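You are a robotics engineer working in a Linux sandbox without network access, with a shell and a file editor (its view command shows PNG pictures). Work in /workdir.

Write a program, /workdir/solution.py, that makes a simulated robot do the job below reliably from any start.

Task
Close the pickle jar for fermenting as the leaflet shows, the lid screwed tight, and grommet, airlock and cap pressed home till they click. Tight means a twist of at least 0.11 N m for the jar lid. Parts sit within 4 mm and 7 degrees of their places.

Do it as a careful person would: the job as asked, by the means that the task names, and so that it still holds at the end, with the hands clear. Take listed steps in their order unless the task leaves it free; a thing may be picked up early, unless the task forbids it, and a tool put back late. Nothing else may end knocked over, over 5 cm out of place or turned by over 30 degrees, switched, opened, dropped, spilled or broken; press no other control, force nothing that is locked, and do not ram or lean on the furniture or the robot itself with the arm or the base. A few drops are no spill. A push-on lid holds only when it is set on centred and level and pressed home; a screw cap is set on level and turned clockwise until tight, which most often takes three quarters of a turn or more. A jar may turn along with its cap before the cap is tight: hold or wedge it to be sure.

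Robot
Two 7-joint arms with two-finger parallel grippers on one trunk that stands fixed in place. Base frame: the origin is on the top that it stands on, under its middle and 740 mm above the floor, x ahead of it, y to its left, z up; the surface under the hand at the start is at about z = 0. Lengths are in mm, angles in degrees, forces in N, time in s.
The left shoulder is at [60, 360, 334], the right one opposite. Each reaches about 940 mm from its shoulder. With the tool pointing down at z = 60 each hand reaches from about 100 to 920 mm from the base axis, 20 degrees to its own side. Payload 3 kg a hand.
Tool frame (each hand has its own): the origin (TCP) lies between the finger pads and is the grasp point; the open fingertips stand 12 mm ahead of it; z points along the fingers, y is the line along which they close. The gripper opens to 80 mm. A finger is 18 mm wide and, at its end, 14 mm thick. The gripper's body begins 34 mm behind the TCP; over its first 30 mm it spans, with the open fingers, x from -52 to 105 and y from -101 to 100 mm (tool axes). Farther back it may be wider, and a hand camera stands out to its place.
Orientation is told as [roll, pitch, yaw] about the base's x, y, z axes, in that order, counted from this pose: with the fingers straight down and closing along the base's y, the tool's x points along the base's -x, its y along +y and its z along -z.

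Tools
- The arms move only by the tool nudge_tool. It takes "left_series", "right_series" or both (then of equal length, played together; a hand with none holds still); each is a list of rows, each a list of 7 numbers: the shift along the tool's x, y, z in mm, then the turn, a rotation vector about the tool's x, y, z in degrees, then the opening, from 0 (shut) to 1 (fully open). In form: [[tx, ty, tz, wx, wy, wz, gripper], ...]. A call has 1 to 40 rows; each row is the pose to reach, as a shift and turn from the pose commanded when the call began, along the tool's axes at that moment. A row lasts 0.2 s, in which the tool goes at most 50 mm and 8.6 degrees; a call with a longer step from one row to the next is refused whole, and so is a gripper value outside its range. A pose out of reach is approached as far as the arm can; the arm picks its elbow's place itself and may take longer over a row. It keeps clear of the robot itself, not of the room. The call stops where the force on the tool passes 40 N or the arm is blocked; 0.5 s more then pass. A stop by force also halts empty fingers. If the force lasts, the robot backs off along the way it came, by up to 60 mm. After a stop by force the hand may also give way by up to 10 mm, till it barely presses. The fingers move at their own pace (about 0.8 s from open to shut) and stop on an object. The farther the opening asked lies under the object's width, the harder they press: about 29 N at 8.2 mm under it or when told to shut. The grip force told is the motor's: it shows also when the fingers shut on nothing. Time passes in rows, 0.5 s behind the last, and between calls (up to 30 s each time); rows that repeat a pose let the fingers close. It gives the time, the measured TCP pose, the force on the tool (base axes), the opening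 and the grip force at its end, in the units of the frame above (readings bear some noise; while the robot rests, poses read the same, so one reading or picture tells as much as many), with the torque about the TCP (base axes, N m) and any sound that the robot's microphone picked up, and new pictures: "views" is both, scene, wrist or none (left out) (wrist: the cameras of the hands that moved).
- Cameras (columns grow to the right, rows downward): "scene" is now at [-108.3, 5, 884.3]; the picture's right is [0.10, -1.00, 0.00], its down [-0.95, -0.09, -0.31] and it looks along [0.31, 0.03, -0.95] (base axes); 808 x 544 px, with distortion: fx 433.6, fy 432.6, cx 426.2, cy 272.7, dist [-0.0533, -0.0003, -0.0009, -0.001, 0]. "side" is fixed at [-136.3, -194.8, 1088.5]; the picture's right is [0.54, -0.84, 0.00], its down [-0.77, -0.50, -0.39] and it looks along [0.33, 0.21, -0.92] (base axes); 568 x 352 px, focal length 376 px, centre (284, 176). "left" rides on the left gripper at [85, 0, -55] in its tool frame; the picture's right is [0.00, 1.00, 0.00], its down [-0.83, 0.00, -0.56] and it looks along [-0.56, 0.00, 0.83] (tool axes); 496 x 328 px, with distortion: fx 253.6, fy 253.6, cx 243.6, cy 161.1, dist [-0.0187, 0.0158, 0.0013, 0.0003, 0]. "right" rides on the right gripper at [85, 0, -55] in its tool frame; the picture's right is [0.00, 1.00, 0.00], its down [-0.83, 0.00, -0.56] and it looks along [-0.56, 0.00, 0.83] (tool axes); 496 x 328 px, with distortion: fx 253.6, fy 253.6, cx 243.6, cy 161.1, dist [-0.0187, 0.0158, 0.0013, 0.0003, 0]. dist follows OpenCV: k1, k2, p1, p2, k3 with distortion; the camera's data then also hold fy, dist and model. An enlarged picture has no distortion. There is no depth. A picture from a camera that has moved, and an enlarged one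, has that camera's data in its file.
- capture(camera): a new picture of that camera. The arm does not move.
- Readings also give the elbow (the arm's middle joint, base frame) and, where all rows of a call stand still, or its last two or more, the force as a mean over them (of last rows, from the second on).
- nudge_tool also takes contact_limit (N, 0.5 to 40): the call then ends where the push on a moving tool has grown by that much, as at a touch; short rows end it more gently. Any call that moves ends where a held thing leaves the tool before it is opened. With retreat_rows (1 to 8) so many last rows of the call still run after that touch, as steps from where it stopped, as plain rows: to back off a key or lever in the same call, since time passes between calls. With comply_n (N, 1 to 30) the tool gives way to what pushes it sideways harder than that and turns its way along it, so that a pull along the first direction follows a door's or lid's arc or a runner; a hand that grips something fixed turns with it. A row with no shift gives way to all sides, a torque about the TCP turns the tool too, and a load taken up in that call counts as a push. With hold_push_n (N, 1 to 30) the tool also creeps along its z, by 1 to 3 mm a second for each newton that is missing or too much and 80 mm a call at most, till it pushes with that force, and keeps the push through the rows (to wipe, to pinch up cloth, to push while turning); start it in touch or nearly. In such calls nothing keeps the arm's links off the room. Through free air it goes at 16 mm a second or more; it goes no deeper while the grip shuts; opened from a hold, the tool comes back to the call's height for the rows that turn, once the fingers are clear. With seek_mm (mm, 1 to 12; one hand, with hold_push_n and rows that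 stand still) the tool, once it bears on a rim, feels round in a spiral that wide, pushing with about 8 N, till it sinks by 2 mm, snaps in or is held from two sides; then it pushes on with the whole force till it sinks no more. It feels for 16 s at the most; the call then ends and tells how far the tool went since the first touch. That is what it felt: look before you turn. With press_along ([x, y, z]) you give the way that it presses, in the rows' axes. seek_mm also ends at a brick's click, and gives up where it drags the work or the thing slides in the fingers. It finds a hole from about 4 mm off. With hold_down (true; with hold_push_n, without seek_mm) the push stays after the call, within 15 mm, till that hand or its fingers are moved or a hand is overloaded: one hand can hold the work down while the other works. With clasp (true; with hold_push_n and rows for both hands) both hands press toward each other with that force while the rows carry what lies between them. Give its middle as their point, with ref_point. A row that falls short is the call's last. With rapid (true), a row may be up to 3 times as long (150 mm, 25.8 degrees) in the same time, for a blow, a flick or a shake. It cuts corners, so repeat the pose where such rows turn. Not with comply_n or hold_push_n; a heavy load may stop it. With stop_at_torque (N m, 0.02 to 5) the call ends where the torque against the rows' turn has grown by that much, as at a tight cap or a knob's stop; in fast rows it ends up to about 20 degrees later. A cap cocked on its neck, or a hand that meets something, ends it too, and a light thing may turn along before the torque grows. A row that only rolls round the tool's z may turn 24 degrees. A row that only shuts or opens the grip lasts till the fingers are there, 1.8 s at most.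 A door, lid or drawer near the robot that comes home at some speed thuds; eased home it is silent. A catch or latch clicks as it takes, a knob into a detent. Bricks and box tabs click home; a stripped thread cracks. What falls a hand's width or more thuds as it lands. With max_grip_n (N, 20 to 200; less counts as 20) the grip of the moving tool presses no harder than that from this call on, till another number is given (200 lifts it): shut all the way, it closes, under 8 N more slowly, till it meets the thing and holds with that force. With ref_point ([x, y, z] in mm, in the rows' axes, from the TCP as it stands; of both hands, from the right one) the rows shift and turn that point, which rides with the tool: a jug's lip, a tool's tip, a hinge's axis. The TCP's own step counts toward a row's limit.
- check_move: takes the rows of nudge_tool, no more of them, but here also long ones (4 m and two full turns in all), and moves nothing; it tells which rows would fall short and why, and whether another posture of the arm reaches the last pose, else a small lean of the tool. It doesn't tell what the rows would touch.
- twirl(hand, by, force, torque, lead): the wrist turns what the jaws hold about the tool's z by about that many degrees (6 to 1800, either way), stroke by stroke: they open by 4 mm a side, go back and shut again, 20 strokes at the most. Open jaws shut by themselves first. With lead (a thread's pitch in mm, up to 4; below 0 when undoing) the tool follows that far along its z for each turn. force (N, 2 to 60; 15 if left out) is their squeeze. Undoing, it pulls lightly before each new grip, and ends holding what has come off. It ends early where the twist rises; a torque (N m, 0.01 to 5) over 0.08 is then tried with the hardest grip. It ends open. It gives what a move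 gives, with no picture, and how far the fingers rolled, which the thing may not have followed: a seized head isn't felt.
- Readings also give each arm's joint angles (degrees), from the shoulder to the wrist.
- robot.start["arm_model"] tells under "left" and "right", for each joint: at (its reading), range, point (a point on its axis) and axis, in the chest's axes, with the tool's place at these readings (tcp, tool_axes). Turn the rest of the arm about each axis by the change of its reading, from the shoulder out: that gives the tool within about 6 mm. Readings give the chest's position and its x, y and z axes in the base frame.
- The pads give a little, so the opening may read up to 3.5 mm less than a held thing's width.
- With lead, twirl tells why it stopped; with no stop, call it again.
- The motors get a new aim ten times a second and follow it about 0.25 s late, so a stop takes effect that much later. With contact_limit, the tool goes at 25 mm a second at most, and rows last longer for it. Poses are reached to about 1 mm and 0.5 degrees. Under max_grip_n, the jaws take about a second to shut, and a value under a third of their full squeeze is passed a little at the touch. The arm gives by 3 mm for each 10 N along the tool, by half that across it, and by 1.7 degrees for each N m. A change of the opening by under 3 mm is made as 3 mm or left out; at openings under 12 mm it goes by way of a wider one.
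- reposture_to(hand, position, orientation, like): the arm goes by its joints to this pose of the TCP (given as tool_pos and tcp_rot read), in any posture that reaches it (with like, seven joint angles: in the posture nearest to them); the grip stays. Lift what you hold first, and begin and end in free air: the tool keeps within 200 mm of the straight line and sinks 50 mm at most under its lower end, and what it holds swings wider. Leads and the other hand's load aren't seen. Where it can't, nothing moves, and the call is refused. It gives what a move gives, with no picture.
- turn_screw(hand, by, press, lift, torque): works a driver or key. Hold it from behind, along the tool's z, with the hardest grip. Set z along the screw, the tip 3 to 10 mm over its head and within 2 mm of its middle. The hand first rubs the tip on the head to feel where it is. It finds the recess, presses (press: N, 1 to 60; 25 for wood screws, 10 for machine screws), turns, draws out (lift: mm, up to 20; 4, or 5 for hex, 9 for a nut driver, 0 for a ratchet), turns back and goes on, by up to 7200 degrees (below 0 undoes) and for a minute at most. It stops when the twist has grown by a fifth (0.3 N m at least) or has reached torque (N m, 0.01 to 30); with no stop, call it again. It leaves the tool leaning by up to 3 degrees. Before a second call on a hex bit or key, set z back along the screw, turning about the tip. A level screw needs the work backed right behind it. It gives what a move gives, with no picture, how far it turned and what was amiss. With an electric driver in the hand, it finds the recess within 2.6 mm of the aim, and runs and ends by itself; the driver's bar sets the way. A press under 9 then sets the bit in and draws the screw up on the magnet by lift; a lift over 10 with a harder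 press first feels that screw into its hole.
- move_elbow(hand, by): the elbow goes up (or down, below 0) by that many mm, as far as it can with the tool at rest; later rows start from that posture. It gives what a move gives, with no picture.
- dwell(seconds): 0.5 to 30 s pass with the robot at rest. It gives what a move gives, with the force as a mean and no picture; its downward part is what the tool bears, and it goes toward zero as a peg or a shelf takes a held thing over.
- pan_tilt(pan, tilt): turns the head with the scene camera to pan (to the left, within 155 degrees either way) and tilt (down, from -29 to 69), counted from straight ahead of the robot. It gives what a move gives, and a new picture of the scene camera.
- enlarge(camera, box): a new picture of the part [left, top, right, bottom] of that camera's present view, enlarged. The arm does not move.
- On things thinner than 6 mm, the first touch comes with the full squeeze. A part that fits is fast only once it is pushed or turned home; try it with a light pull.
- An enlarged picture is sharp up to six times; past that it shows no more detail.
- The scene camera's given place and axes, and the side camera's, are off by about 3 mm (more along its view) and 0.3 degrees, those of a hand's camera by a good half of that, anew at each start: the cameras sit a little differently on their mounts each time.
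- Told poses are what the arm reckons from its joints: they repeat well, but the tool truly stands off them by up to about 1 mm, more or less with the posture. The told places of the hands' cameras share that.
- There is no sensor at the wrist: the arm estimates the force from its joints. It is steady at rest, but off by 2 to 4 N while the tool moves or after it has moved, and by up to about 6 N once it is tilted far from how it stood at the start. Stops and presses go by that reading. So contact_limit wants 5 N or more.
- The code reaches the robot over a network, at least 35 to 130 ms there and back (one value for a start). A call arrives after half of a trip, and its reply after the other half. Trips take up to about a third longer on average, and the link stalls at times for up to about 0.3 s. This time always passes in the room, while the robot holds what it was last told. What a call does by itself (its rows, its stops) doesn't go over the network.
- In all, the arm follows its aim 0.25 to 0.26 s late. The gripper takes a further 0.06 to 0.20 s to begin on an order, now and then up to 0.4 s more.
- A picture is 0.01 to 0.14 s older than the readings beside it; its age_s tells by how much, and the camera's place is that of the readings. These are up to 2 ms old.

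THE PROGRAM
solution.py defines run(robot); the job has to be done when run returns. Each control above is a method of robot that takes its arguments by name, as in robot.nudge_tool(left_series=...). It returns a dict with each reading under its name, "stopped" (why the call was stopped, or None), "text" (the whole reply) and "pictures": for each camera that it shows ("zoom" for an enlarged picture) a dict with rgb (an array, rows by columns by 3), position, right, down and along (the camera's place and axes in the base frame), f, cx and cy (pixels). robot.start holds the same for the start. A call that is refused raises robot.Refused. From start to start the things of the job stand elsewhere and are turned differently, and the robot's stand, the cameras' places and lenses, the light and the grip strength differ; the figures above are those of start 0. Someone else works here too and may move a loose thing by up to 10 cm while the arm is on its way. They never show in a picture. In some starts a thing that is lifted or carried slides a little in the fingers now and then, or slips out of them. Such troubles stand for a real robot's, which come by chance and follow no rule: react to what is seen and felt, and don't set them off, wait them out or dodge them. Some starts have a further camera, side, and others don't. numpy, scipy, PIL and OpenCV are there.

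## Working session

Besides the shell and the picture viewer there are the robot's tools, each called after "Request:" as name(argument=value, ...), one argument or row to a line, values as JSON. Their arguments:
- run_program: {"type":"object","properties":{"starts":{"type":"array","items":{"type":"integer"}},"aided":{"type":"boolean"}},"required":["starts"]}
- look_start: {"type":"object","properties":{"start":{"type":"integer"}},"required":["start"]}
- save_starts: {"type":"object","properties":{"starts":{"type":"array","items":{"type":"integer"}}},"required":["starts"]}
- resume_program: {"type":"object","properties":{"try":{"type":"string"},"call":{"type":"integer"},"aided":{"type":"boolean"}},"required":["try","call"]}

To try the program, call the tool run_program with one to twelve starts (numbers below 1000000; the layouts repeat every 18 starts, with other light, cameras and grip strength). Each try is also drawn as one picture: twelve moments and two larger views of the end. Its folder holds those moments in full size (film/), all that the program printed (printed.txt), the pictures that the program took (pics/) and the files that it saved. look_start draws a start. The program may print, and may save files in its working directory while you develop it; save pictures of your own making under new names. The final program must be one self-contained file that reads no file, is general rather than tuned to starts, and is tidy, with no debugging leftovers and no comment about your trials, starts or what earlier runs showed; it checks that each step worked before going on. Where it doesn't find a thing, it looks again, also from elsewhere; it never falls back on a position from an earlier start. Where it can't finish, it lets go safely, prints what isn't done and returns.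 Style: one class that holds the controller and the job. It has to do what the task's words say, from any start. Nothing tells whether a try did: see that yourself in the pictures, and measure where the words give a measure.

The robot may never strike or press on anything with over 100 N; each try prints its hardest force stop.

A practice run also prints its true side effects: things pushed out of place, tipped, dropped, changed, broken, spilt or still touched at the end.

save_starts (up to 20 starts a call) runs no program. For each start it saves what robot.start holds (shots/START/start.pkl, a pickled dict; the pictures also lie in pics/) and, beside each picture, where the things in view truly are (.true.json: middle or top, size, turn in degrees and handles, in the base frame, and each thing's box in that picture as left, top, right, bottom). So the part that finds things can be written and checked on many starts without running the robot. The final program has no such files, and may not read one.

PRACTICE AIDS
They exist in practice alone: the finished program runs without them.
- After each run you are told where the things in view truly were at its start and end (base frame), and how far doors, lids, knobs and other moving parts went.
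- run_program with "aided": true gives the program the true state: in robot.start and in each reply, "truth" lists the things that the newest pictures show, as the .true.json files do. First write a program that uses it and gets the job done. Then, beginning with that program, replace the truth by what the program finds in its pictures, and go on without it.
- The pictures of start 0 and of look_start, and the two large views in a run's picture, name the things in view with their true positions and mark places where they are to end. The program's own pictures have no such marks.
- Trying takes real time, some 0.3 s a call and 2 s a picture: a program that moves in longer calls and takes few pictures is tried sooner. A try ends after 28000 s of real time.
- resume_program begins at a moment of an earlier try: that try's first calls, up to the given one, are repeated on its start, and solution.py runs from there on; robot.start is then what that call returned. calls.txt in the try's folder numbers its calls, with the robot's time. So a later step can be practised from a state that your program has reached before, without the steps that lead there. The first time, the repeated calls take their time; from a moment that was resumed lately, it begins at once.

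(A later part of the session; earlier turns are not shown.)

Request:
run_program(
  starts=[91,92,93,94,95,96,97,98,99,100,101,102],
  aided=true,
)

```text
start 91: the program ran to its end; ended at 804 s after 492 calls; force stops 0; side effects: none; picture: runs/048_start91/film.png
truly, at the start (base frame, mm): pickle jar middle [165.0, 52.0, 85.0], turned -113.0 degrees; pickle press middle [211.0, 209.0, 20.0], turned -86.0 degrees; stoneware weight middle [129.0, -106.0, 15.0], turned -120.0 degrees; airlock bell middle [162.0, 293.0, 22.0], turned -100.0 degrees; jar lid middle [52.0, 213.0, 17.0], turned -62.0 degrees; rubber grommet middle [249.0, -158.0, 29.0], turned -97.0 degrees; airlock middle [241.0, -219.0, 49.0], turned -97.0 degrees; dust cap middle [57.0, -234.0, 7.0], turned -118.0 degrees; leaflet middle [421.0, 316.0, 133.0], turned -93.0 degrees
truly, at the end (base frame, mm): pickle jar middle [165.0, 51.0, 85.0], turned -111.0 degrees; pickle press middle [166.0, 51.0, 145.0], turned -105.0 degrees; stoneware weight middle [166.0, 51.0, 142.0], turned 152.0 degrees; airlock bell middle [165.0, 52.0, 239.0], turned -126.0 degrees; jar lid middle [165.0, 51.0, 174.0], turned 96.0 degrees; rubber grommet middle [165.0, 51.0, 192.0], turned 27.0 degrees; airlock middle [165.0, 51.0, 222.0], turned -87.0 degrees; dust cap middle [165.0, 51.0, 260.0], turned -158.0 degrees
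The jar is closed: press, weight, lid, grommet, airlock, bell, cap are in their places.
real 2953 dropped [] attempts [] 4 [1,0]T[0,0]osqTTosqT![1,0]T!o

start 92: the program ran to its end; ended at 2438 s after 1195 calls; force stops 3, the hardest at 42 N; side effects: none; picture: runs/048_start92/film.png
truly, at the start (base frame, mm): pickle jar middle [173.0, 55.0, 85.0], turned -116.0 degrees; pickle press middle [230.0, 177.0, 20.0], turned -90.0 degrees; stoneware weight middle [138.0, -184.0, 15.0], turned -95.0 degrees; airlock bell middle [166.0, 321.0, 22.0], turned -81.0 degrees; jar lid middle [24.0, 122.0, 17.0], turned -64.0 degrees; rubber grommet middle [342.0, -94.0, 29.0], turned -62.0 degrees; airlock middle [371.0, -149.0, 49.0], turned -62.0 degrees; dust cap middle [-5.0, -168.0, 7.0], turned -54.0 degrees; leaflet middle [432.0, 312.0, 133.0], turned -100.0 degrees
truly, at the end (base frame, mm): pickle jar middle [173.0, 56.0, 85.0], turned -115.0 degrees; pickle press middle [170.0, 57.0, 145.0], turned -89.0 degrees; stoneware weight middle [170.0, 57.0, 142.0], turned -169.0 degrees; airlock bell middle [106.0, 45.0, 11.0], turned -169.0 degrees; jar lid middle [173.0, 56.0, 174.0], turned 141.0 degrees; rubber grommet middle [173.0, 56.0, 192.0], turned 9.0 degrees; airlock middle [173.0, 56.0, 222.0], turned -81.0 degrees; dust cap middle [-5.0, -168.0, 7.0], turned -54.0 degrees
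Stopped, because the right hand does not get where it should (stopped in row 11 (right hand): the force on the tool passed its limit at 42 N (the readings are from after the stop); the commanded pose is now the measured one). Not done: bell, cap
real 7869 dropped [] attempts ['bell', 'bell', 'bell', 'bell', 'bell', 'bell', 'bell'] 2 [1,0]T[0,0]osqTTosqTT!T![0,1]o

start 93: the program ran to its end; ended at 627 s after 416 calls; force stops 0; side effects: none; picture: runs/048_start93/film.png
truly, at the start (base frame, mm): pickle jar middle [140.0, 48.0, 85.0], turned -72.0 degrees; pickle press middle [248.0, 177.0, 20.0], turned -100.0 degrees; stoneware weight middle [185.0, -183.0, 15.0], turned -102.0 degrees; airlock bell middle [256.0, 333.0, 22.0], turned -62.0 degrees; jar lid middle [13.0, 197.0, 17.0], turned -108.0 degrees; rubber grommet middle [282.0, -107.0, 29.0], turned -67.0 degrees; airlock middle [307.0, -164.0, 49.0], turned -67.0 degrees; dust cap middle [58.0, -163.0, 7.0], turned -64.0 degrees; leaflet middle [424.0, 283.0, 133.0], turned -92.0 degrees; parts block middle [295.0, -137.0, 14.0], turned -67.0 degrees
truly, at the end (base frame, mm): pickle jar middle [140.0, 47.0, 85.0], turned -70.0 degrees; pickle press middle [140.0, 47.0, 145.0], turned 8.0 degrees; stoneware weight middle [140.0, 47.0, 142.0], turned -62.0 degrees; airlock bell middle [140.0, 46.0, 239.0], turned -74.0 degrees; jar lid middle [140.0, 47.0, 174.0], turned 95.0 degrees; rubber grommet middle [139.0, 47.0, 192.0], turned -97.0 degrees; airlock middle [139.0, 47.0, 222.0], turned -75.0 degrees; dust cap middle [139.0, 47.0, 260.0], turned -84.0 degrees
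The jar is closed: press, weight, lid, grommet, airlock, bell, cap are in their places.
real 2382 dropped [] attempts [] 4 [0,0]TosqTT[1,0]osqT!T![0,1]o[0,0]

start 94: the program ran to its end; ended at 754 s after 482 calls; force stops 0; side effects: none; picture: runs/048_start94/film.png
truly, at the start (base frame, mm): pickle jar middle [190.0, -10.0, 85.0], turned -107.0 degrees; pickle press middle [307.0, 155.0, 20.0], turned -114.0 degrees; stoneware weight middle [140.0, -182.0, 15.0], turned -111.0 degrees; airlock bell middle [44.0, 239.0, 22.0], turned -106.0 degrees; jar lid middle [75.0, 144.0, 17.0], turned -110.0 degrees; rubber grommet middle [268.0, -192.0, 29.0], turned -94.0 degrees; airlock middle [263.0, -254.0, 49.0], turned -94.0 degrees; dust cap middle [152.0, -273.0, 7.0], turned -68.0 degrees; leaflet middle [514.0, 272.0, 133.0], turned -90.0 degrees; parts block middle [265.0, -224.0, 14.0], turned -94.0 degrees
truly, at the end (base frame, mm): pickle jar middle [190.0, -11.0, 85.0], turned -104.0 degrees; pickle press middle [191.0, -10.0, 145.0], turned -99.0 degrees; stoneware weight middle [191.0, -10.0, 142.0], turned -52.0 degrees; airlock bell middle [191.0, -11.0, 239.0], turned -101.0 degrees; jar lid middle [190.0, -11.0, 174.0], turned 44.0 degrees; rubber grommet middle [191.0, -11.0, 192.0], turned 33.0 degrees; airlock middle [191.0, -11.0, 222.0], turned -75.0 degrees; dust cap middle [191.0, -11.0, 260.0], turned -87.0 degrees; parts block middle [265.0, -224.0, 14.0], turned -94.0 degrees
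The jar is closed: press, weight, lid, grommet, airlock, bell, cap are in their places.
real 2789 dropped [] attempts [] 4 [0,1]TosqTTosqT!T![1,1]o

start 95: the program ran to its end; ended at 402 s after 145 calls; force stops 0; side effects: none; picture: runs/048_start95/film.png
truly, at the start (base frame, mm): pickle jar middle [114.0, -169.0, 85.0], turned 63.0 degrees; pickle press middle [-45.0, -179.0, 20.0], turned 100.0 degrees; stoneware weight middle [235.0, -16.0, 15.0], turned 90.0 degrees; airlock bell middle [176.0, -425.0, 22.0], turned 96.0 degrees; jar lid middle [286.0, -315.0, 17.0], turned 96.0 degrees; rubber grommet middle [121.0, 104.0, 29.0], turned 119.0 degrees; airlock middle [91.0, 158.0, 49.0], turned 119.0 degrees; dust cap middle [213.0, 127.0, 7.0], turned 85.0 degrees
truly, at the end (base frame, mm): pickle jar middle [114.0, -169.0, 85.0], turned 63.0 degrees; pickle press middle [-45.0, -179.0, 20.0], turned 100.0 degrees; stoneware weight middle [235.0, -16.0, 15.0], turned 90.0 degrees; airlock bell middle [176.0, -425.0, 22.0], turned 96.0 degrees; jar lid middle [286.0, -315.0, 17.0], turned 96.0 degrees; rubber grommet middle [121.0, 104.0, 29.0], turned 119.0 degrees; airlock middle [91.0, 158.0, 49.0], turned 119.0 degrees; dust cap middle [213.0, 127.0, 7.0], turned 85.0 degrees
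Stopped, because no hand can reach the press. Not done: press, weight, lid, grommet, airlock, bell, cap
real 1131 dropped [] attempts ['press', 'press', 'press', 'press', 'press', 'press', 'press'] 0

start 96: the program ran to its end; ended at 829 s after 534 calls; force stops 0; side effects: none; picture: runs/048_start96/film.png
truly, at the start (base frame, mm): pickle jar middle [196.0, 41.0, 85.0], turned -111.0 degrees; pickle press middle [138.0, 211.0, 20.0], turned -122.0 degrees; stoneware weight middle [68.0, -139.0, 15.0], turned -80.0 degrees; airlock bell middle [292.0, 226.0, 22.0], turned -107.0 degrees; jar lid middle [8.0, 204.0, 17.0], turned -87.0 degrees; rubber grommet middle [217.0, -109.0, 29.0], turned -76.0 degrees; airlock middle [232.0, -170.0, 49.0], turned -76.0 degrees; dust cap middle [101.0, -222.0, 7.0], turned -89.0 degrees; leaflet middle [491.0, 338.0, 133.0], turned -99.0 degrees
truly, at the end (base frame, mm): pickle jar middle [196.0, 41.0, 85.0], turned -110.0 degrees; pickle press middle [195.0, 42.0, 145.0], turned -132.0 degrees; stoneware weight middle [195.0, 42.0, 142.0], turned -34.0 degrees; airlock bell middle [197.0, 39.0, 239.0], turned -7.0 degrees; jar lid middle [196.0, 41.0, 174.0], turned 123.0 degrees; rubber grommet middle [196.0, 41.0, 192.0], turned 46.0 degrees; airlock middle [196.0, 41.0, 222.0], turned -30.0 degrees; dust cap middle [196.0, 41.0, 260.0], turned -124.0 degrees; parts block middle [225.0, -140.0, 14.0], turned -76.0 degrees
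The jar is closed: press, weight, lid, grommet, airlock, bell, cap are in their places.
real 2902 dropped [] attempts ['airlock', 'bell'] 3 [-1,2]T[-1,1]osqTTosqT!T!o

start 97: the program ran to its end; ended at 706 s after 478 calls; force stops 0; side effects: none; picture: runs/048_start97/film.png
truly, at the start (base frame, mm): pickle jar middle [229.0, 28.0, 85.0], turned -102.0 degrees; pickle press middle [224.0, 167.0, 20.0], turned -89.0 degrees; stoneware weight middle [145.0, -97.0, 15.0], turned -79.0 degrees; airlock bell middle [138.0, 247.0, 22.0], turned -92.0 degrees; jar lid middle [53.0, 183.0, 17.0], turned -107.0 degrees; rubber grommet middle [282.0, -114.0, 29.0], turned -106.0 degrees; airlock middle [265.0, -174.0, 49.0], turned -106.0 degrees; dust cap middle [-10.0, -231.0, 7.0], turned -59.0 degrees; leaflet middle [421.0, 408.0, 133.0], turned -96.0 degrees; parts block middle [274.0, -145.0, 14.0], turned -106.0 degrees
truly, at the end (base frame, mm): pickle jar middle [229.0, 28.0, 85.0], turned -100.0 degrees; pickle press middle [230.0, 28.0, 145.0], turned -1.0 degrees; stoneware weight middle [230.0, 28.0, 142.0], turned -91.0 degrees; airlock bell middle [230.0, 29.0, 239.0], turned -156.0 degrees; jar lid middle [229.0, 28.0, 174.0], turned 105.0 degrees; rubber grommet middle [229.0, 28.0, 192.0], turned -43.0 degrees; airlock middle [229.0, 28.0, 222.0], turned -100.0 degrees; dust cap middle [229.0, 28.0, 260.0], turned -69.0 degrees; parts block middle [274.0, -145.0, 14.0], turned -106.0 degrees
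The jar is closed: press, weight, lid, grommet, airlock, bell, cap are in their places.
real 2623 dropped [] attempts [] 4 [1,0]TosqTTosqT!T!o[0,0]

start 98: the program ran to its end; ended at 555 s after 397 calls; force stops 0; side effects: none; picture: runs/048_start98/film.png
truly, at the start (base frame, mm): pickle jar middle [404.0, 225.0, 85.0], turned 100.0 degrees; pickle press middle [382.0, 39.0, 20.0], turned 88.0 degrees; stoneware weight middle [401.0, 432.0, 15.0], turned 60.0 degrees; airlock bell middle [452.0, -109.0, 22.0], turned 61.0 degrees; jar lid middle [515.0, 97.0, 17.0], turned 85.0 degrees; rubber grommet middle [264.0, 328.0, 29.0], turned 111.0 degrees; airlock middle [242.0, 386.0, 49.0], turned 111.0 degrees; dust cap middle [342.0, 568.0, 7.0], turned 58.0 degrees; parts block middle [252.0, 358.0, 14.0], turned 111.0 degrees
truly, at the end (base frame, mm): pickle jar middle [402.0, 225.0, 85.0], turned 103.0 degrees; pickle press middle [403.0, 226.0, 145.0], turned 51.0 degrees; stoneware weight middle [403.0, 226.0, 142.0], turned 23.0 degrees; airlock bell middle [401.0, 226.0, 239.0], turned 89.0 degrees; jar lid middle [402.0, 225.0, 174.0], turned -132.0 degrees; rubber grommet middle [401.0, 225.0, 192.0], turned 32.0 degrees; airlock middle [401.0, 225.0, 222.0], turned 42.0 degrees; dust cap middle [401.0, 225.0, 260.0], turned 8.0 degrees; parts block middle [252.0, 358.0, 14.0], turned 111.0 degrees
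The jar is closed: press, weight, lid, grommet, airlock, bell, cap are in their places.
real 2149 dropped [] attempts [] 5 [2,1]T[1,1]osqTTosqT!T!o[1,2]

start 99: the program ran to its end; ended at 610 s after 409 calls; force stops 0; side effects: none; picture: runs/048_start99/film.png
truly, at the start (base frame, mm): pickle jar middle [195.0, 5.0, 85.0], turned -62.0 degrees; pickle press middle [190.0, 131.0, 20.0], turned -73.0 degrees; stoneware weight middle [53.0, -207.0, 15.0], turned -92.0 degrees; airlock bell middle [197.0, 256.0, 22.0], turned -99.0 degrees; jar lid middle [65.0, 193.0, 17.0], turned -108.0 degrees; rubber grommet middle [320.0, -77.0, 29.0], turned -64.0 degrees; airlock middle [347.0, -133.0, 49.0], turned -64.0 degrees; dust cap middle [182.0, -356.0, 7.0], turned -115.0 degrees; leaflet middle [458.0, 285.0, 133.0], turned -76.0 degrees
truly, at the end (base frame, mm): pickle jar middle [194.0, 4.0, 85.0], turned -62.0 degrees; pickle press middle [194.0, 5.0, 145.0], turned 167.0 degrees; stoneware weight middle [195.0, 5.0, 142.0], turned -97.0 degrees; airlock bell middle [194.0, 5.0, 239.0], turned -99.0 degrees; jar lid middle [194.0, 4.0, 174.0], turned 71.0 degrees; rubber grommet middle [194.0, 4.0, 192.0], turned -96.0 degrees; airlock middle [194.0, 4.0, 222.0], turned -24.0 degrees; dust cap middle [194.0, 4.0, 260.0], turned -70.0 degrees; parts block middle [334.0, -106.0, 14.0], turned -64.0 degrees
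The jar is closed: press, weight, lid, grommet, airlock, bell, cap are in their places.
real 2328 dropped [] attempts [] 3 [0,0]TosqTTosqT![1,0]T![0,1]o

start 100: the program ran to its end; ended at 807 s after 472 calls; force stops 0; side effects: none; picture: runs/048_start100/film.png
truly, at the start (base frame, mm): pickle jar middle [148.0, -10.0, 85.0], turned -89.0 degrees; pickle press middle [227.0, 234.0, 20.0], turned -82.0 degrees; stoneware weight middle [86.0, -176.0, 15.0], turned -125.0 degrees; airlock bell middle [213.0, 316.0, 22.0], turned -130.0 degrees; jar lid middle [57.0, 216.0, 17.0], turned -89.0 degrees; rubber grommet middle [339.0, -97.0, 29.0], turned -102.0 degrees; airlock middle [326.0, -158.0, 49.0], turned -102.0 degrees; dust cap middle [223.0, -166.0, 7.0], turned -90.0 degrees; leaflet middle [468.0, 224.0, 133.0], turned -105.0 degrees; parts block middle [333.0, -129.0, 14.0], turned -102.0 degrees
truly, at the end (base frame, mm): pickle jar middle [147.0, -10.0, 85.0], turned -89.0 degrees; pickle press middle [147.0, -10.0, 145.0], turned -94.0 degrees; stoneware weight middle [147.0, -10.0, 142.0], turned -126.0 degrees; airlock bell middle [147.0, -9.0, 239.0], turned -96.0 degrees; jar lid middle [147.0, -10.0, 174.0], turned -161.0 degrees; rubber grommet middle [147.0, -10.0, 192.0], turned -24.0 degrees; airlock middle [147.0, -10.0, 222.0], turned -111.0 degrees; dust cap middle [147.0, -10.0, 260.0], turned -75.0 degrees; parts block middle [333.0, -129.0, 14.0], turned -102.0 degrees
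The jar is closed: press, weight, lid, grommet, airlock, bell, cap are in their places.
real 2971 dropped [] attempts [] 3 [0,0]T[1,0]osqTTosqT![1,1]T![0,0]o

start 101: the program ran to its end; ended at 657 s after 474 calls; force stops 0; side effects: none; picture: runs/048_start101/film.png
truly, at the start (base frame, mm): pickle jar middle [139.0, 13.0, 85.0], turned -110.0 degrees; pickle press middle [262.0, 139.0, 20.0], turned -118.0 degrees; stoneware weight middle [192.0, -204.0, 15.0], turned -88.0 degrees; airlock bell middle [286.0, 302.0, 22.0], turned -109.0 degrees; jar lid middle [98.0, 205.0, 17.0], turned -85.0 degrees; rubber grommet middle [331.0, -78.0, 29.0], turned -77.0 degrees; airlock middle [345.0, -139.0, 49.0], turned -77.0 degrees; dust cap middle [115.0, -172.0, 7.0], turned -106.0 degrees; leaflet middle [521.0, 240.0, 133.0], turned -92.0 degrees; parts block middle [338.0, -110.0, 14.0], turned -77.0 degrees
truly, at the end (base frame, mm): pickle jar middle [138.0, 11.0, 85.0], turned -112.0 degrees; pickle press middle [137.0, 11.0, 145.0], turned -80.0 degrees; stoneware weight middle [137.0, 12.0, 142.0], turned -90.0 degrees; airlock bell middle [140.0, 12.0, 239.0], turned -128.0 degrees; jar lid middle [138.0, 11.0, 174.0], turned 84.0 degrees; rubber grommet middle [138.0, 11.0, 192.0], turned -32.0 degrees; airlock middle [138.0, 11.0, 222.0], turned -37.0 degrees; dust cap middle [138.0, 11.0, 260.0], turned -115.0 degrees
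The jar is closed: press, weight, lid, grommet, airlock, bell, cap are in their places.
real 2619 dropped [] attempts [] 8 [-1,-1]T[0,-1]osq[0,0]T[0,-1]T!TTosqT![0,0]TT![-1,0]T![-1,-1]o

start 102: the program ran to its end; ended at 789 s after 502 calls; force stops 0; side effects: none; picture: runs/048_start102/film.png
truly, at the start (base frame, mm): pickle jar middle [178.0, 8.0, 85.0], turned -101.0 degrees; pickle press middle [217.0, 175.0, 20.0], turned -65.0 degrees; stoneware weight middle [39.0, -119.0, 15.0], turned -76.0 degrees; airlock bell middle [182.0, 270.0, 22.0], turned -71.0 degrees; jar lid middle [74.0, 191.0, 17.0], turned -86.0 degrees; rubber grommet middle [314.0, -41.0, 29.0], turned -106.0 degrees; airlock middle [298.0, -101.0, 49.0], turned -106.0 degrees; dust cap middle [148.0, -215.0, 7.0], turned -109.0 degrees; leaflet middle [445.0, 269.0, 133.0], turned -100.0 degrees; parts block middle [306.0, -72.0, 14.0], turned -106.0 degrees
truly, at the end (base frame, mm): pickle jar middle [177.0, 7.0, 85.0], turned -98.0 degrees; pickle press middle [177.0, 7.0, 145.0], turned -54.0 degrees; stoneware weight middle [177.0, 7.0, 142.0], turned 83.0 degrees; airlock bell middle [178.0, 7.0, 239.0], turned 17.0 degrees; jar lid middle [177.0, 7.0, 174.0], turned 125.0 degrees; rubber grommet middle [177.0, 7.0, 192.0], turned -96.0 degrees; airlock middle [177.0, 7.0, 222.0], turned -75.0 degrees; dust cap middle [177.0, 7.0, 260.0], turned -108.0 degrees; parts block middle [306.0, -72.0, 14.0], turned -106.0 degrees
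The jar is closed: press, weight, lid, grommet, airlock, bell, cap are in their places.
real 2907 dropped [] attempts [] 5 [-1,0]T[0,-1]osqTTosqT!T![0,0]o
```

```bash
cd /workdir && ls && wc -l src/*.py && cat src/a_head.py src/b_init.py
```

```text
base.py
bound.pkl
devlog.py
e.py
e2.py
e3.py
e4.py
e_physics.py
ed.py
kin.py
lib.py
log.txt
mc_0.pkl
mc_1.pkl
mk.sh
mkres.py
p1.py
p2.py
p3.py
p4.py
pics
runs
sheet.py
shots
solution.py
src
src_018
src_020
src_021
src_023
src_034
src_044
start0
t.py
t2.py
t3.py
t4.py
t5.py
t_77.py
t_bell.py
t_cal.py
t_chain.py
t_col.py
t_dbg.py
t_drop.py
t_drop2.py
t_drop3.py
t_find.py
t_fit.py
t_free.py
t_free2.py
t_leaf.py
t_leaf2.py
t_leaf3.py
t_leaf4.py
t_loc.py
t_loc2.py
t_lostlid.py
t_mc.py
t_mover.py
t_plan.py
t_pred.py
t_press.py
t_press2.py
t_press3.py
t_pv.py
t_r2.py
t_r3.py
t_r4.py
t_reach.py
t_rec.py
t_refit.py
t_round.py
t_shape.py
t_show.py
t_slant.py
t_stats.py
t_table.py
t_terms.py
t_terms2.py
t_view.py
v
x.py
x1.py
x2.py
x3.py
x4.py
x5.py
x6.py
x7.py
x8.py
x9.py
xb.py
  135 src/a_head.py
   35 src/b_init.py
  199 src/c_kin.py
  139 src/d_move.py
   86 src/e_vision.py
  103 src/f_shapes.py
  126 src/g2_fallen.py
  283 src/g_survey.py
  502 src/h_job.py
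 1608 total
"""Closes a pickle jar for fermenting: press, weight, lid, grommet, airlock, bell and cap."""
from collections import namedtuple
from contextlib import suppress
from itertools import product

import cv2
import numpy as np
from scipy.ndimage import binary_closing, binary_fill_holes, gaussian_filter
from scipy.optimize import minimize
from scipy.spatial.transform import Rotation

HANDS = ("left", "right")
UP = np.array([0.0, 0.0, 1.0])
TOOL_DOWN = np.diag([-1.0, 1.0, -1.0])
MIRROR = {"right": np.array([1.0, 1.0, 1.0]), "left": np.array([1.0, -1.0, 1.0])}

# The right arm's links (offset, length, twist); the left arm is its mirror image.
LINKS = [(0, 0, 0), (0, 0, -90), (0, 316, 90), (82.5, 0, 90), (-82.5, 384, -90), (0, 0, 90), (88, 0, 90)]
JOINT_SIGN = np.array([1, 1, 1, -1, 1, -1, 1])
JOINT_ZERO = np.array([0, 0, 0, 0, 0, 180, 0])
WRIST_TO_TCP = 207.0

# The arm's bulk as capsules: frame (0 base, 1 to 7 links, 8 tool), two ends, radius.
ARM_BULK = [
    (0, (0, 0, -303), (0, 0, -223), 72), (0, (-85, 0, -278), (0, 0, -263), 65),
    (0, (-120, -60, -323), (20, -40, -323), 35), (0, (-120, 60, -323), (20, 40, -323), 35),
    (1, (0, 0, -190), (0, 0, -130), 58), (1, (0, 0, -130), (0, -65, -10), 56), (1, (0, -75, 0), (0, 0, 0), 58),
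    (2, (0, 0, 0), (0, 0, 75), 58), (2, (0, -10, 65), (0, -130, 0), 56), (2, (0, -130, 0), (0, -190, 0), 57),
    (3, (0, 0, -120), (0, 0, -70), 57), (3, (0, 0, -70), (82, 55, 0), 54), (3, (82, 0, 0), (82, 60, 0), 54),
    (4, (0, 0, 0), (0, 0, 60), 54), (4, (0, 0, 55), (-82, 70, 0), 54), (4, (-82, 70, 0), (-82, 120, 0), 57),
    (5, (0, 0, -260), (0, 0, -215), 57), (5, (0, 20, -210), (0, 75, -140), 38),
    (5, (0, 75, -140), (0, 95, -30), 34), (5, (0, 20, 0), (0, 82, 0), 50),
    (6, (0, 0, -10), (0, 0, 15), 48), (6, (0, 0, 10), (88, 0, 0), 46), (6, (88, 40, 0), (88, -25, 0), 47),
    (7, (0, 0, 55), (0, 0, 85), 45),
    (8, (0, -75, -85), (0, 75, -85), 30), (8, (0, -80, -58), (0, 80, -58), 24),
    (8, (30, 0, -100), (90, 0, -68), 13), (8, (102, -8, -68), (102, 8, -68), 7), (8, (95, -8, -55), (95, 8, -55), 7),
    (8, (82, -8, -63), (82, 8, -63), 7), (8, (-45, -9, -49), (-45, 9, -49), 7), (8, (-31, -7, -45), (-31, 7, -45), 10),
    (8, (-33, -4, -63), (-33, 4, -63), 13),
]
FOOT_KEEP_OUT = (105.0, 190.0)
KEEP_OUT = (10, 14, 22, 20, 20, 20, 20, 20, 20)
MAST_BULK = [((0, 0, 0), (0, 0, 40), 48), ((30, 0, 95), (-90, 0, 95), 30), ((0, 0, 100), (-160, 0, 880), 22),
             ((-160, 0, 890), (-115, 0, 890), 70)]
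PARKED = (-12.0, 0.0, 62.0, 0.0, 130.0, 0.0)
PARK_HEADINGS = (20.0, 50.0, 80.0, 110.0)
FULL_OPENING = 80.0
AMPLE = 25.0
LIFT = 26.0
TRAVEL_HEIGHT = 400.0
REAR_LIMIT, RAILINGS, RAILING_HEIGHT = -190.0, (-160.0, 655.0), 260.0
LEAST_BEND = 35.0
POSTURE_DOUBT = 12.0

# Edges of a finger's pad in the tool's frame, y counted from the pad's face.
FINGER_EDGES = [((10.2, 8.5, -6), (10.2, 8.5, 8)), ((9.5, 7.2, -6.9), (-6.5, 7.2, -6.9))]
PIXEL_MIDDLE = 0.5
UNCOVERED = 1e4
FAINT_EDGE = 0.12
TRUST = 0.08

FINGER_BOXES = [((-10, -1, -8), (11, 15, 11)), ((-11, 6, -40), (12, 45, -8))]
# Each thing as a stack of cylinders (radius, from, to) and the further circles (radius, height) that show on it.
SHAPES = {
    "jar": ([(49, 0, 12), (46.8, 12, 136), (40.75, 150, 170)],
            [(37.25, 170), (42, 163.5), (42.2, 160.5), (43.25, 121), (8.9, 121)]),
    "press": ([(34.9, 0.8, 3.3), (6.3, 3.3, 39.4)], []),
    "weight": ([(32.6, 1.3, 13.6), (13, 13.6, 28.4)], [(7.3, 29.1)]),
    "lid": ([(45.1, 1.6, 16.3), (20.8, 16.3, 34.3)], [(7.3, 34.8)]),
    "grommet": ([(6.6, 0.4, 9), (11.4, 9, 18.4)], [(5.5, 18)]),
    "airlock": ([(3.7, 1.5, 19), (6.7, 19, 25), (16, 32.4, 82)], [(14, 81.8)]),
    "bell": ([(10.8, 2, 41.5)], [(9, 43)]),
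    "cap": ([(18.7, 0, 13)], []),
    "block": ([(60, 0, 28)], []),
}
LEAFLET = (420.0, 193.0, 265.0)
WOOD, WOOD_SPREAD = (0.24, -0.42), (0.2, 0.28)
# Colours relative to the wood (log red/green, log blue/green, log green) and how widely they vary.
COLOURS = {
    "wood": ((0, 0, 0), (0.06, 0.09, 0.45)),
    "leaflet": ((-0.19, 0.3, 0.2), (0.08, 0.1, 0.35)),
    "jar": ((-0.31, -0.1, -0.21), (0.12, 0.18, 0.35)),
    "lid": ((-0.18, 0.29, 0.46), (0.07, 0.1, 0.25)),
    "weight": ((-0.34, 0.47, -0.05), (0.09, 0.11, 0.3)),
    "press": ((-0.39, -0.35, -0.07), (0.13, 0.2, 0.4)),
    "cap": ((0.77, 0.25, -0.68), (0.28, 0.22, 0.4)),
    "bell": ((0.01, -0.72, 0.12), (0.11, 0.28, 0.45)),
    "grommet": ((-0.14, 0.31, -1.3), (0.16, 0.2, 0.4)),
    "airlock": ((-0.19, 0.32, 0.3), (0.08, 0.1, 0.3)),
}
# The radius of each thing where it lies ready, and heights above the table at which it is that wide.
SLICES = {"jar": (44, (100, 135)), "lid": (45, (14,)), "weight": (33, (12,)), "press": (35, (3,)),
          "cap": (19, (9,)), "bell": (11, (10, 36)), "grommet": (11, (34,)), "airlock": (16, (48, 84))}
FOOT_HEIGHTS = {"grommet": 19.0, "airlock": 8.0}
BLOCK_HEIGHT = 28.0
# The light parts, which may fall any way up: how far from the foot their bulk lies, and where they are then gripped.
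TUMBLERS = {"grommet": (11.5, 13.7), "airlock": (54.0, 64.0), "bell": (22.0, 35.0), "cap": (6.5, 6.5)}
HOLLOW, MOUTH_SHADE = ("bell", "cap"), -0.1
TABLE_MIDDLE, TABLE_SPANS = (240.0, 0.0), (400.0, 680.0)
LOOKOUTS = [(230, -230, 560), (230, 230, 560), (450, 260, 560), (450, -260, 560), (330, 0, 560), (300, 480, 560)]
CAMERA_PITCH = 34.0
SIGHTED, JAR_SIGHTED, FITS, GLASS_FITS = 0.4, 0.24, 0.27, 0.18
# How well a fallen part's silhouette has to match, at first and in the last attempts, and what counts of its hidden part.
OVERLAPS, UNSEEN = (0.79, 0.65), 0.06
LEAFLET_RANGE = 560.0
SLIDE, RAISE = np.eye(6)[:2], np.eye(6)[2:3]

LIGHT_SQUEEZE, FULL_SQUEEZE = 20, 200
# The parts in the leaflet's order: what each goes onto, the height of its foot once it is home, how far above that
# it may stop when lowered lightly, how high above its foot it is gripped, its width there, how far the fingers
# open to take it and by how much to release it, how hard they may squeeze it and how far the tool may slant.
Part = namedtuple("Part", "base seat leeway grasp width opening release squeeze slant")
PARTS = {
    "press": Part("jar", 125.0, 5.0, 33.0, 12.5, 36.0, 10.0, FULL_SQUEEZE, 8),
    "weight": Part("press", 128.0, 5.0, 28.0, 25.6, 46.0, 6.0, FULL_SQUEEZE, 8),
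    "lid": Part("jar", 157.0, 3.5, 31.0, 41.1, 64.0, 10.0, FULL_SQUEEZE, 8),
    "grommet": Part("lid", 182.0, 12.0, 24.0, 17.5, 42.0, 16.0, LIGHT_SQUEEZE, 52),
    "airlock": Part("grommet", 181.5, 12.0, 68.0, 31.0, 52.0, 10.0, FULL_SQUEEZE, 60),
    "bell": Part("airlock", 217.5, 8.0, 43.0, 21.4, 42.0, 10.0, LIGHT_SQUEEZE, 8),
    "cap": Part("airlock", 253.0, 5.0, 14.0, 36.9, 58.0, 10.0, LIGHT_SQUEEZE, 52),
}
PUSH_FITS = ("grommet", "airlock", "cap")
# The heights at which the mounted cap, and the airlock below it, are gripped for a light pull.
TUG_HEIGHTS = {"airlock": 243.0, "cap": 267.5}
# Tilts of the tool, offsets from a part's axis and steps of yaw, from the plainest to those for the tightest corners.
GRASP_TIERS = [((0,), (0,), 10), ((-15, 15), (0,), 10), ((-24, -32, 30, 45), (0, 4), 10),
               ((-32, -35, -38, -41, -45, 55, 62), (4, 7), 5)]
FALLEN_TIERS = [(range(-55, 56, 5), (0,), 10)]
STANDING_LEANS, LYING_LEANS = (0, 6, 12), (90, 95, 100, 105, 110, 75, 60)
ATTEMPTS = 8
ARM_GIVE = 0.3
FULL_PUSH = 36.0
LID_THREAD = 6.0
OFF_CENTRE = 2.4
FEELING = np.array([(0, 0), (1.8, 0), (-1.8, 0), (0, 1.5), (0, -1.5)])
STROKE, STROKE_PUSH, SIDE_PUSH, TIGHT_TORQUE = 150.0, 18.0, 2.5, 0.3


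class PickleJarRobot:
    """The controller of both arms and the job."""

    def __init__(self, robot):
        self.robot = robot
        self.reading = robot.start
        model = robot.start["arm_model"]["right"]
        self.shoulder = np.add(robot.start["chest position"], model["point"][0])
        self.joint_range = np.array(model["range"])
        rows = [(frame, self.beads(start, end, radius)) for frame, start, end, radius in ARM_BULK]
        self.balls = np.vstack([balls for _, balls in rows])
        self.ball_frame = np.concatenate([[frame] * len(balls) for frame, balls in rows])
        self.mast = np.vstack([self.beads(*capsule) for capsule in MAST_BULK])
        self.parked = dict.fromkeys(HANDS)
        self.opening = dict.fromkeys(HANDS, FULL_OPENING)
        self.way_back = {hand: [] for hand in HANDS}
        self.dead_ends = {hand: [] for hand in HANDS}
        self.attempt = 0
        self.clicked = False
        self.doubts = 0
        self.things = {}
        self.leaflet = None
        self.mounts = {}
        self.views = []
        self.held = None
        self.stray = None
        self.lost_over_jar = None
        self.stack = []
        self.done = []

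    @staticmethod
    def other(hand):
        return HANDS[1 - HANDS.index(hand)]
```

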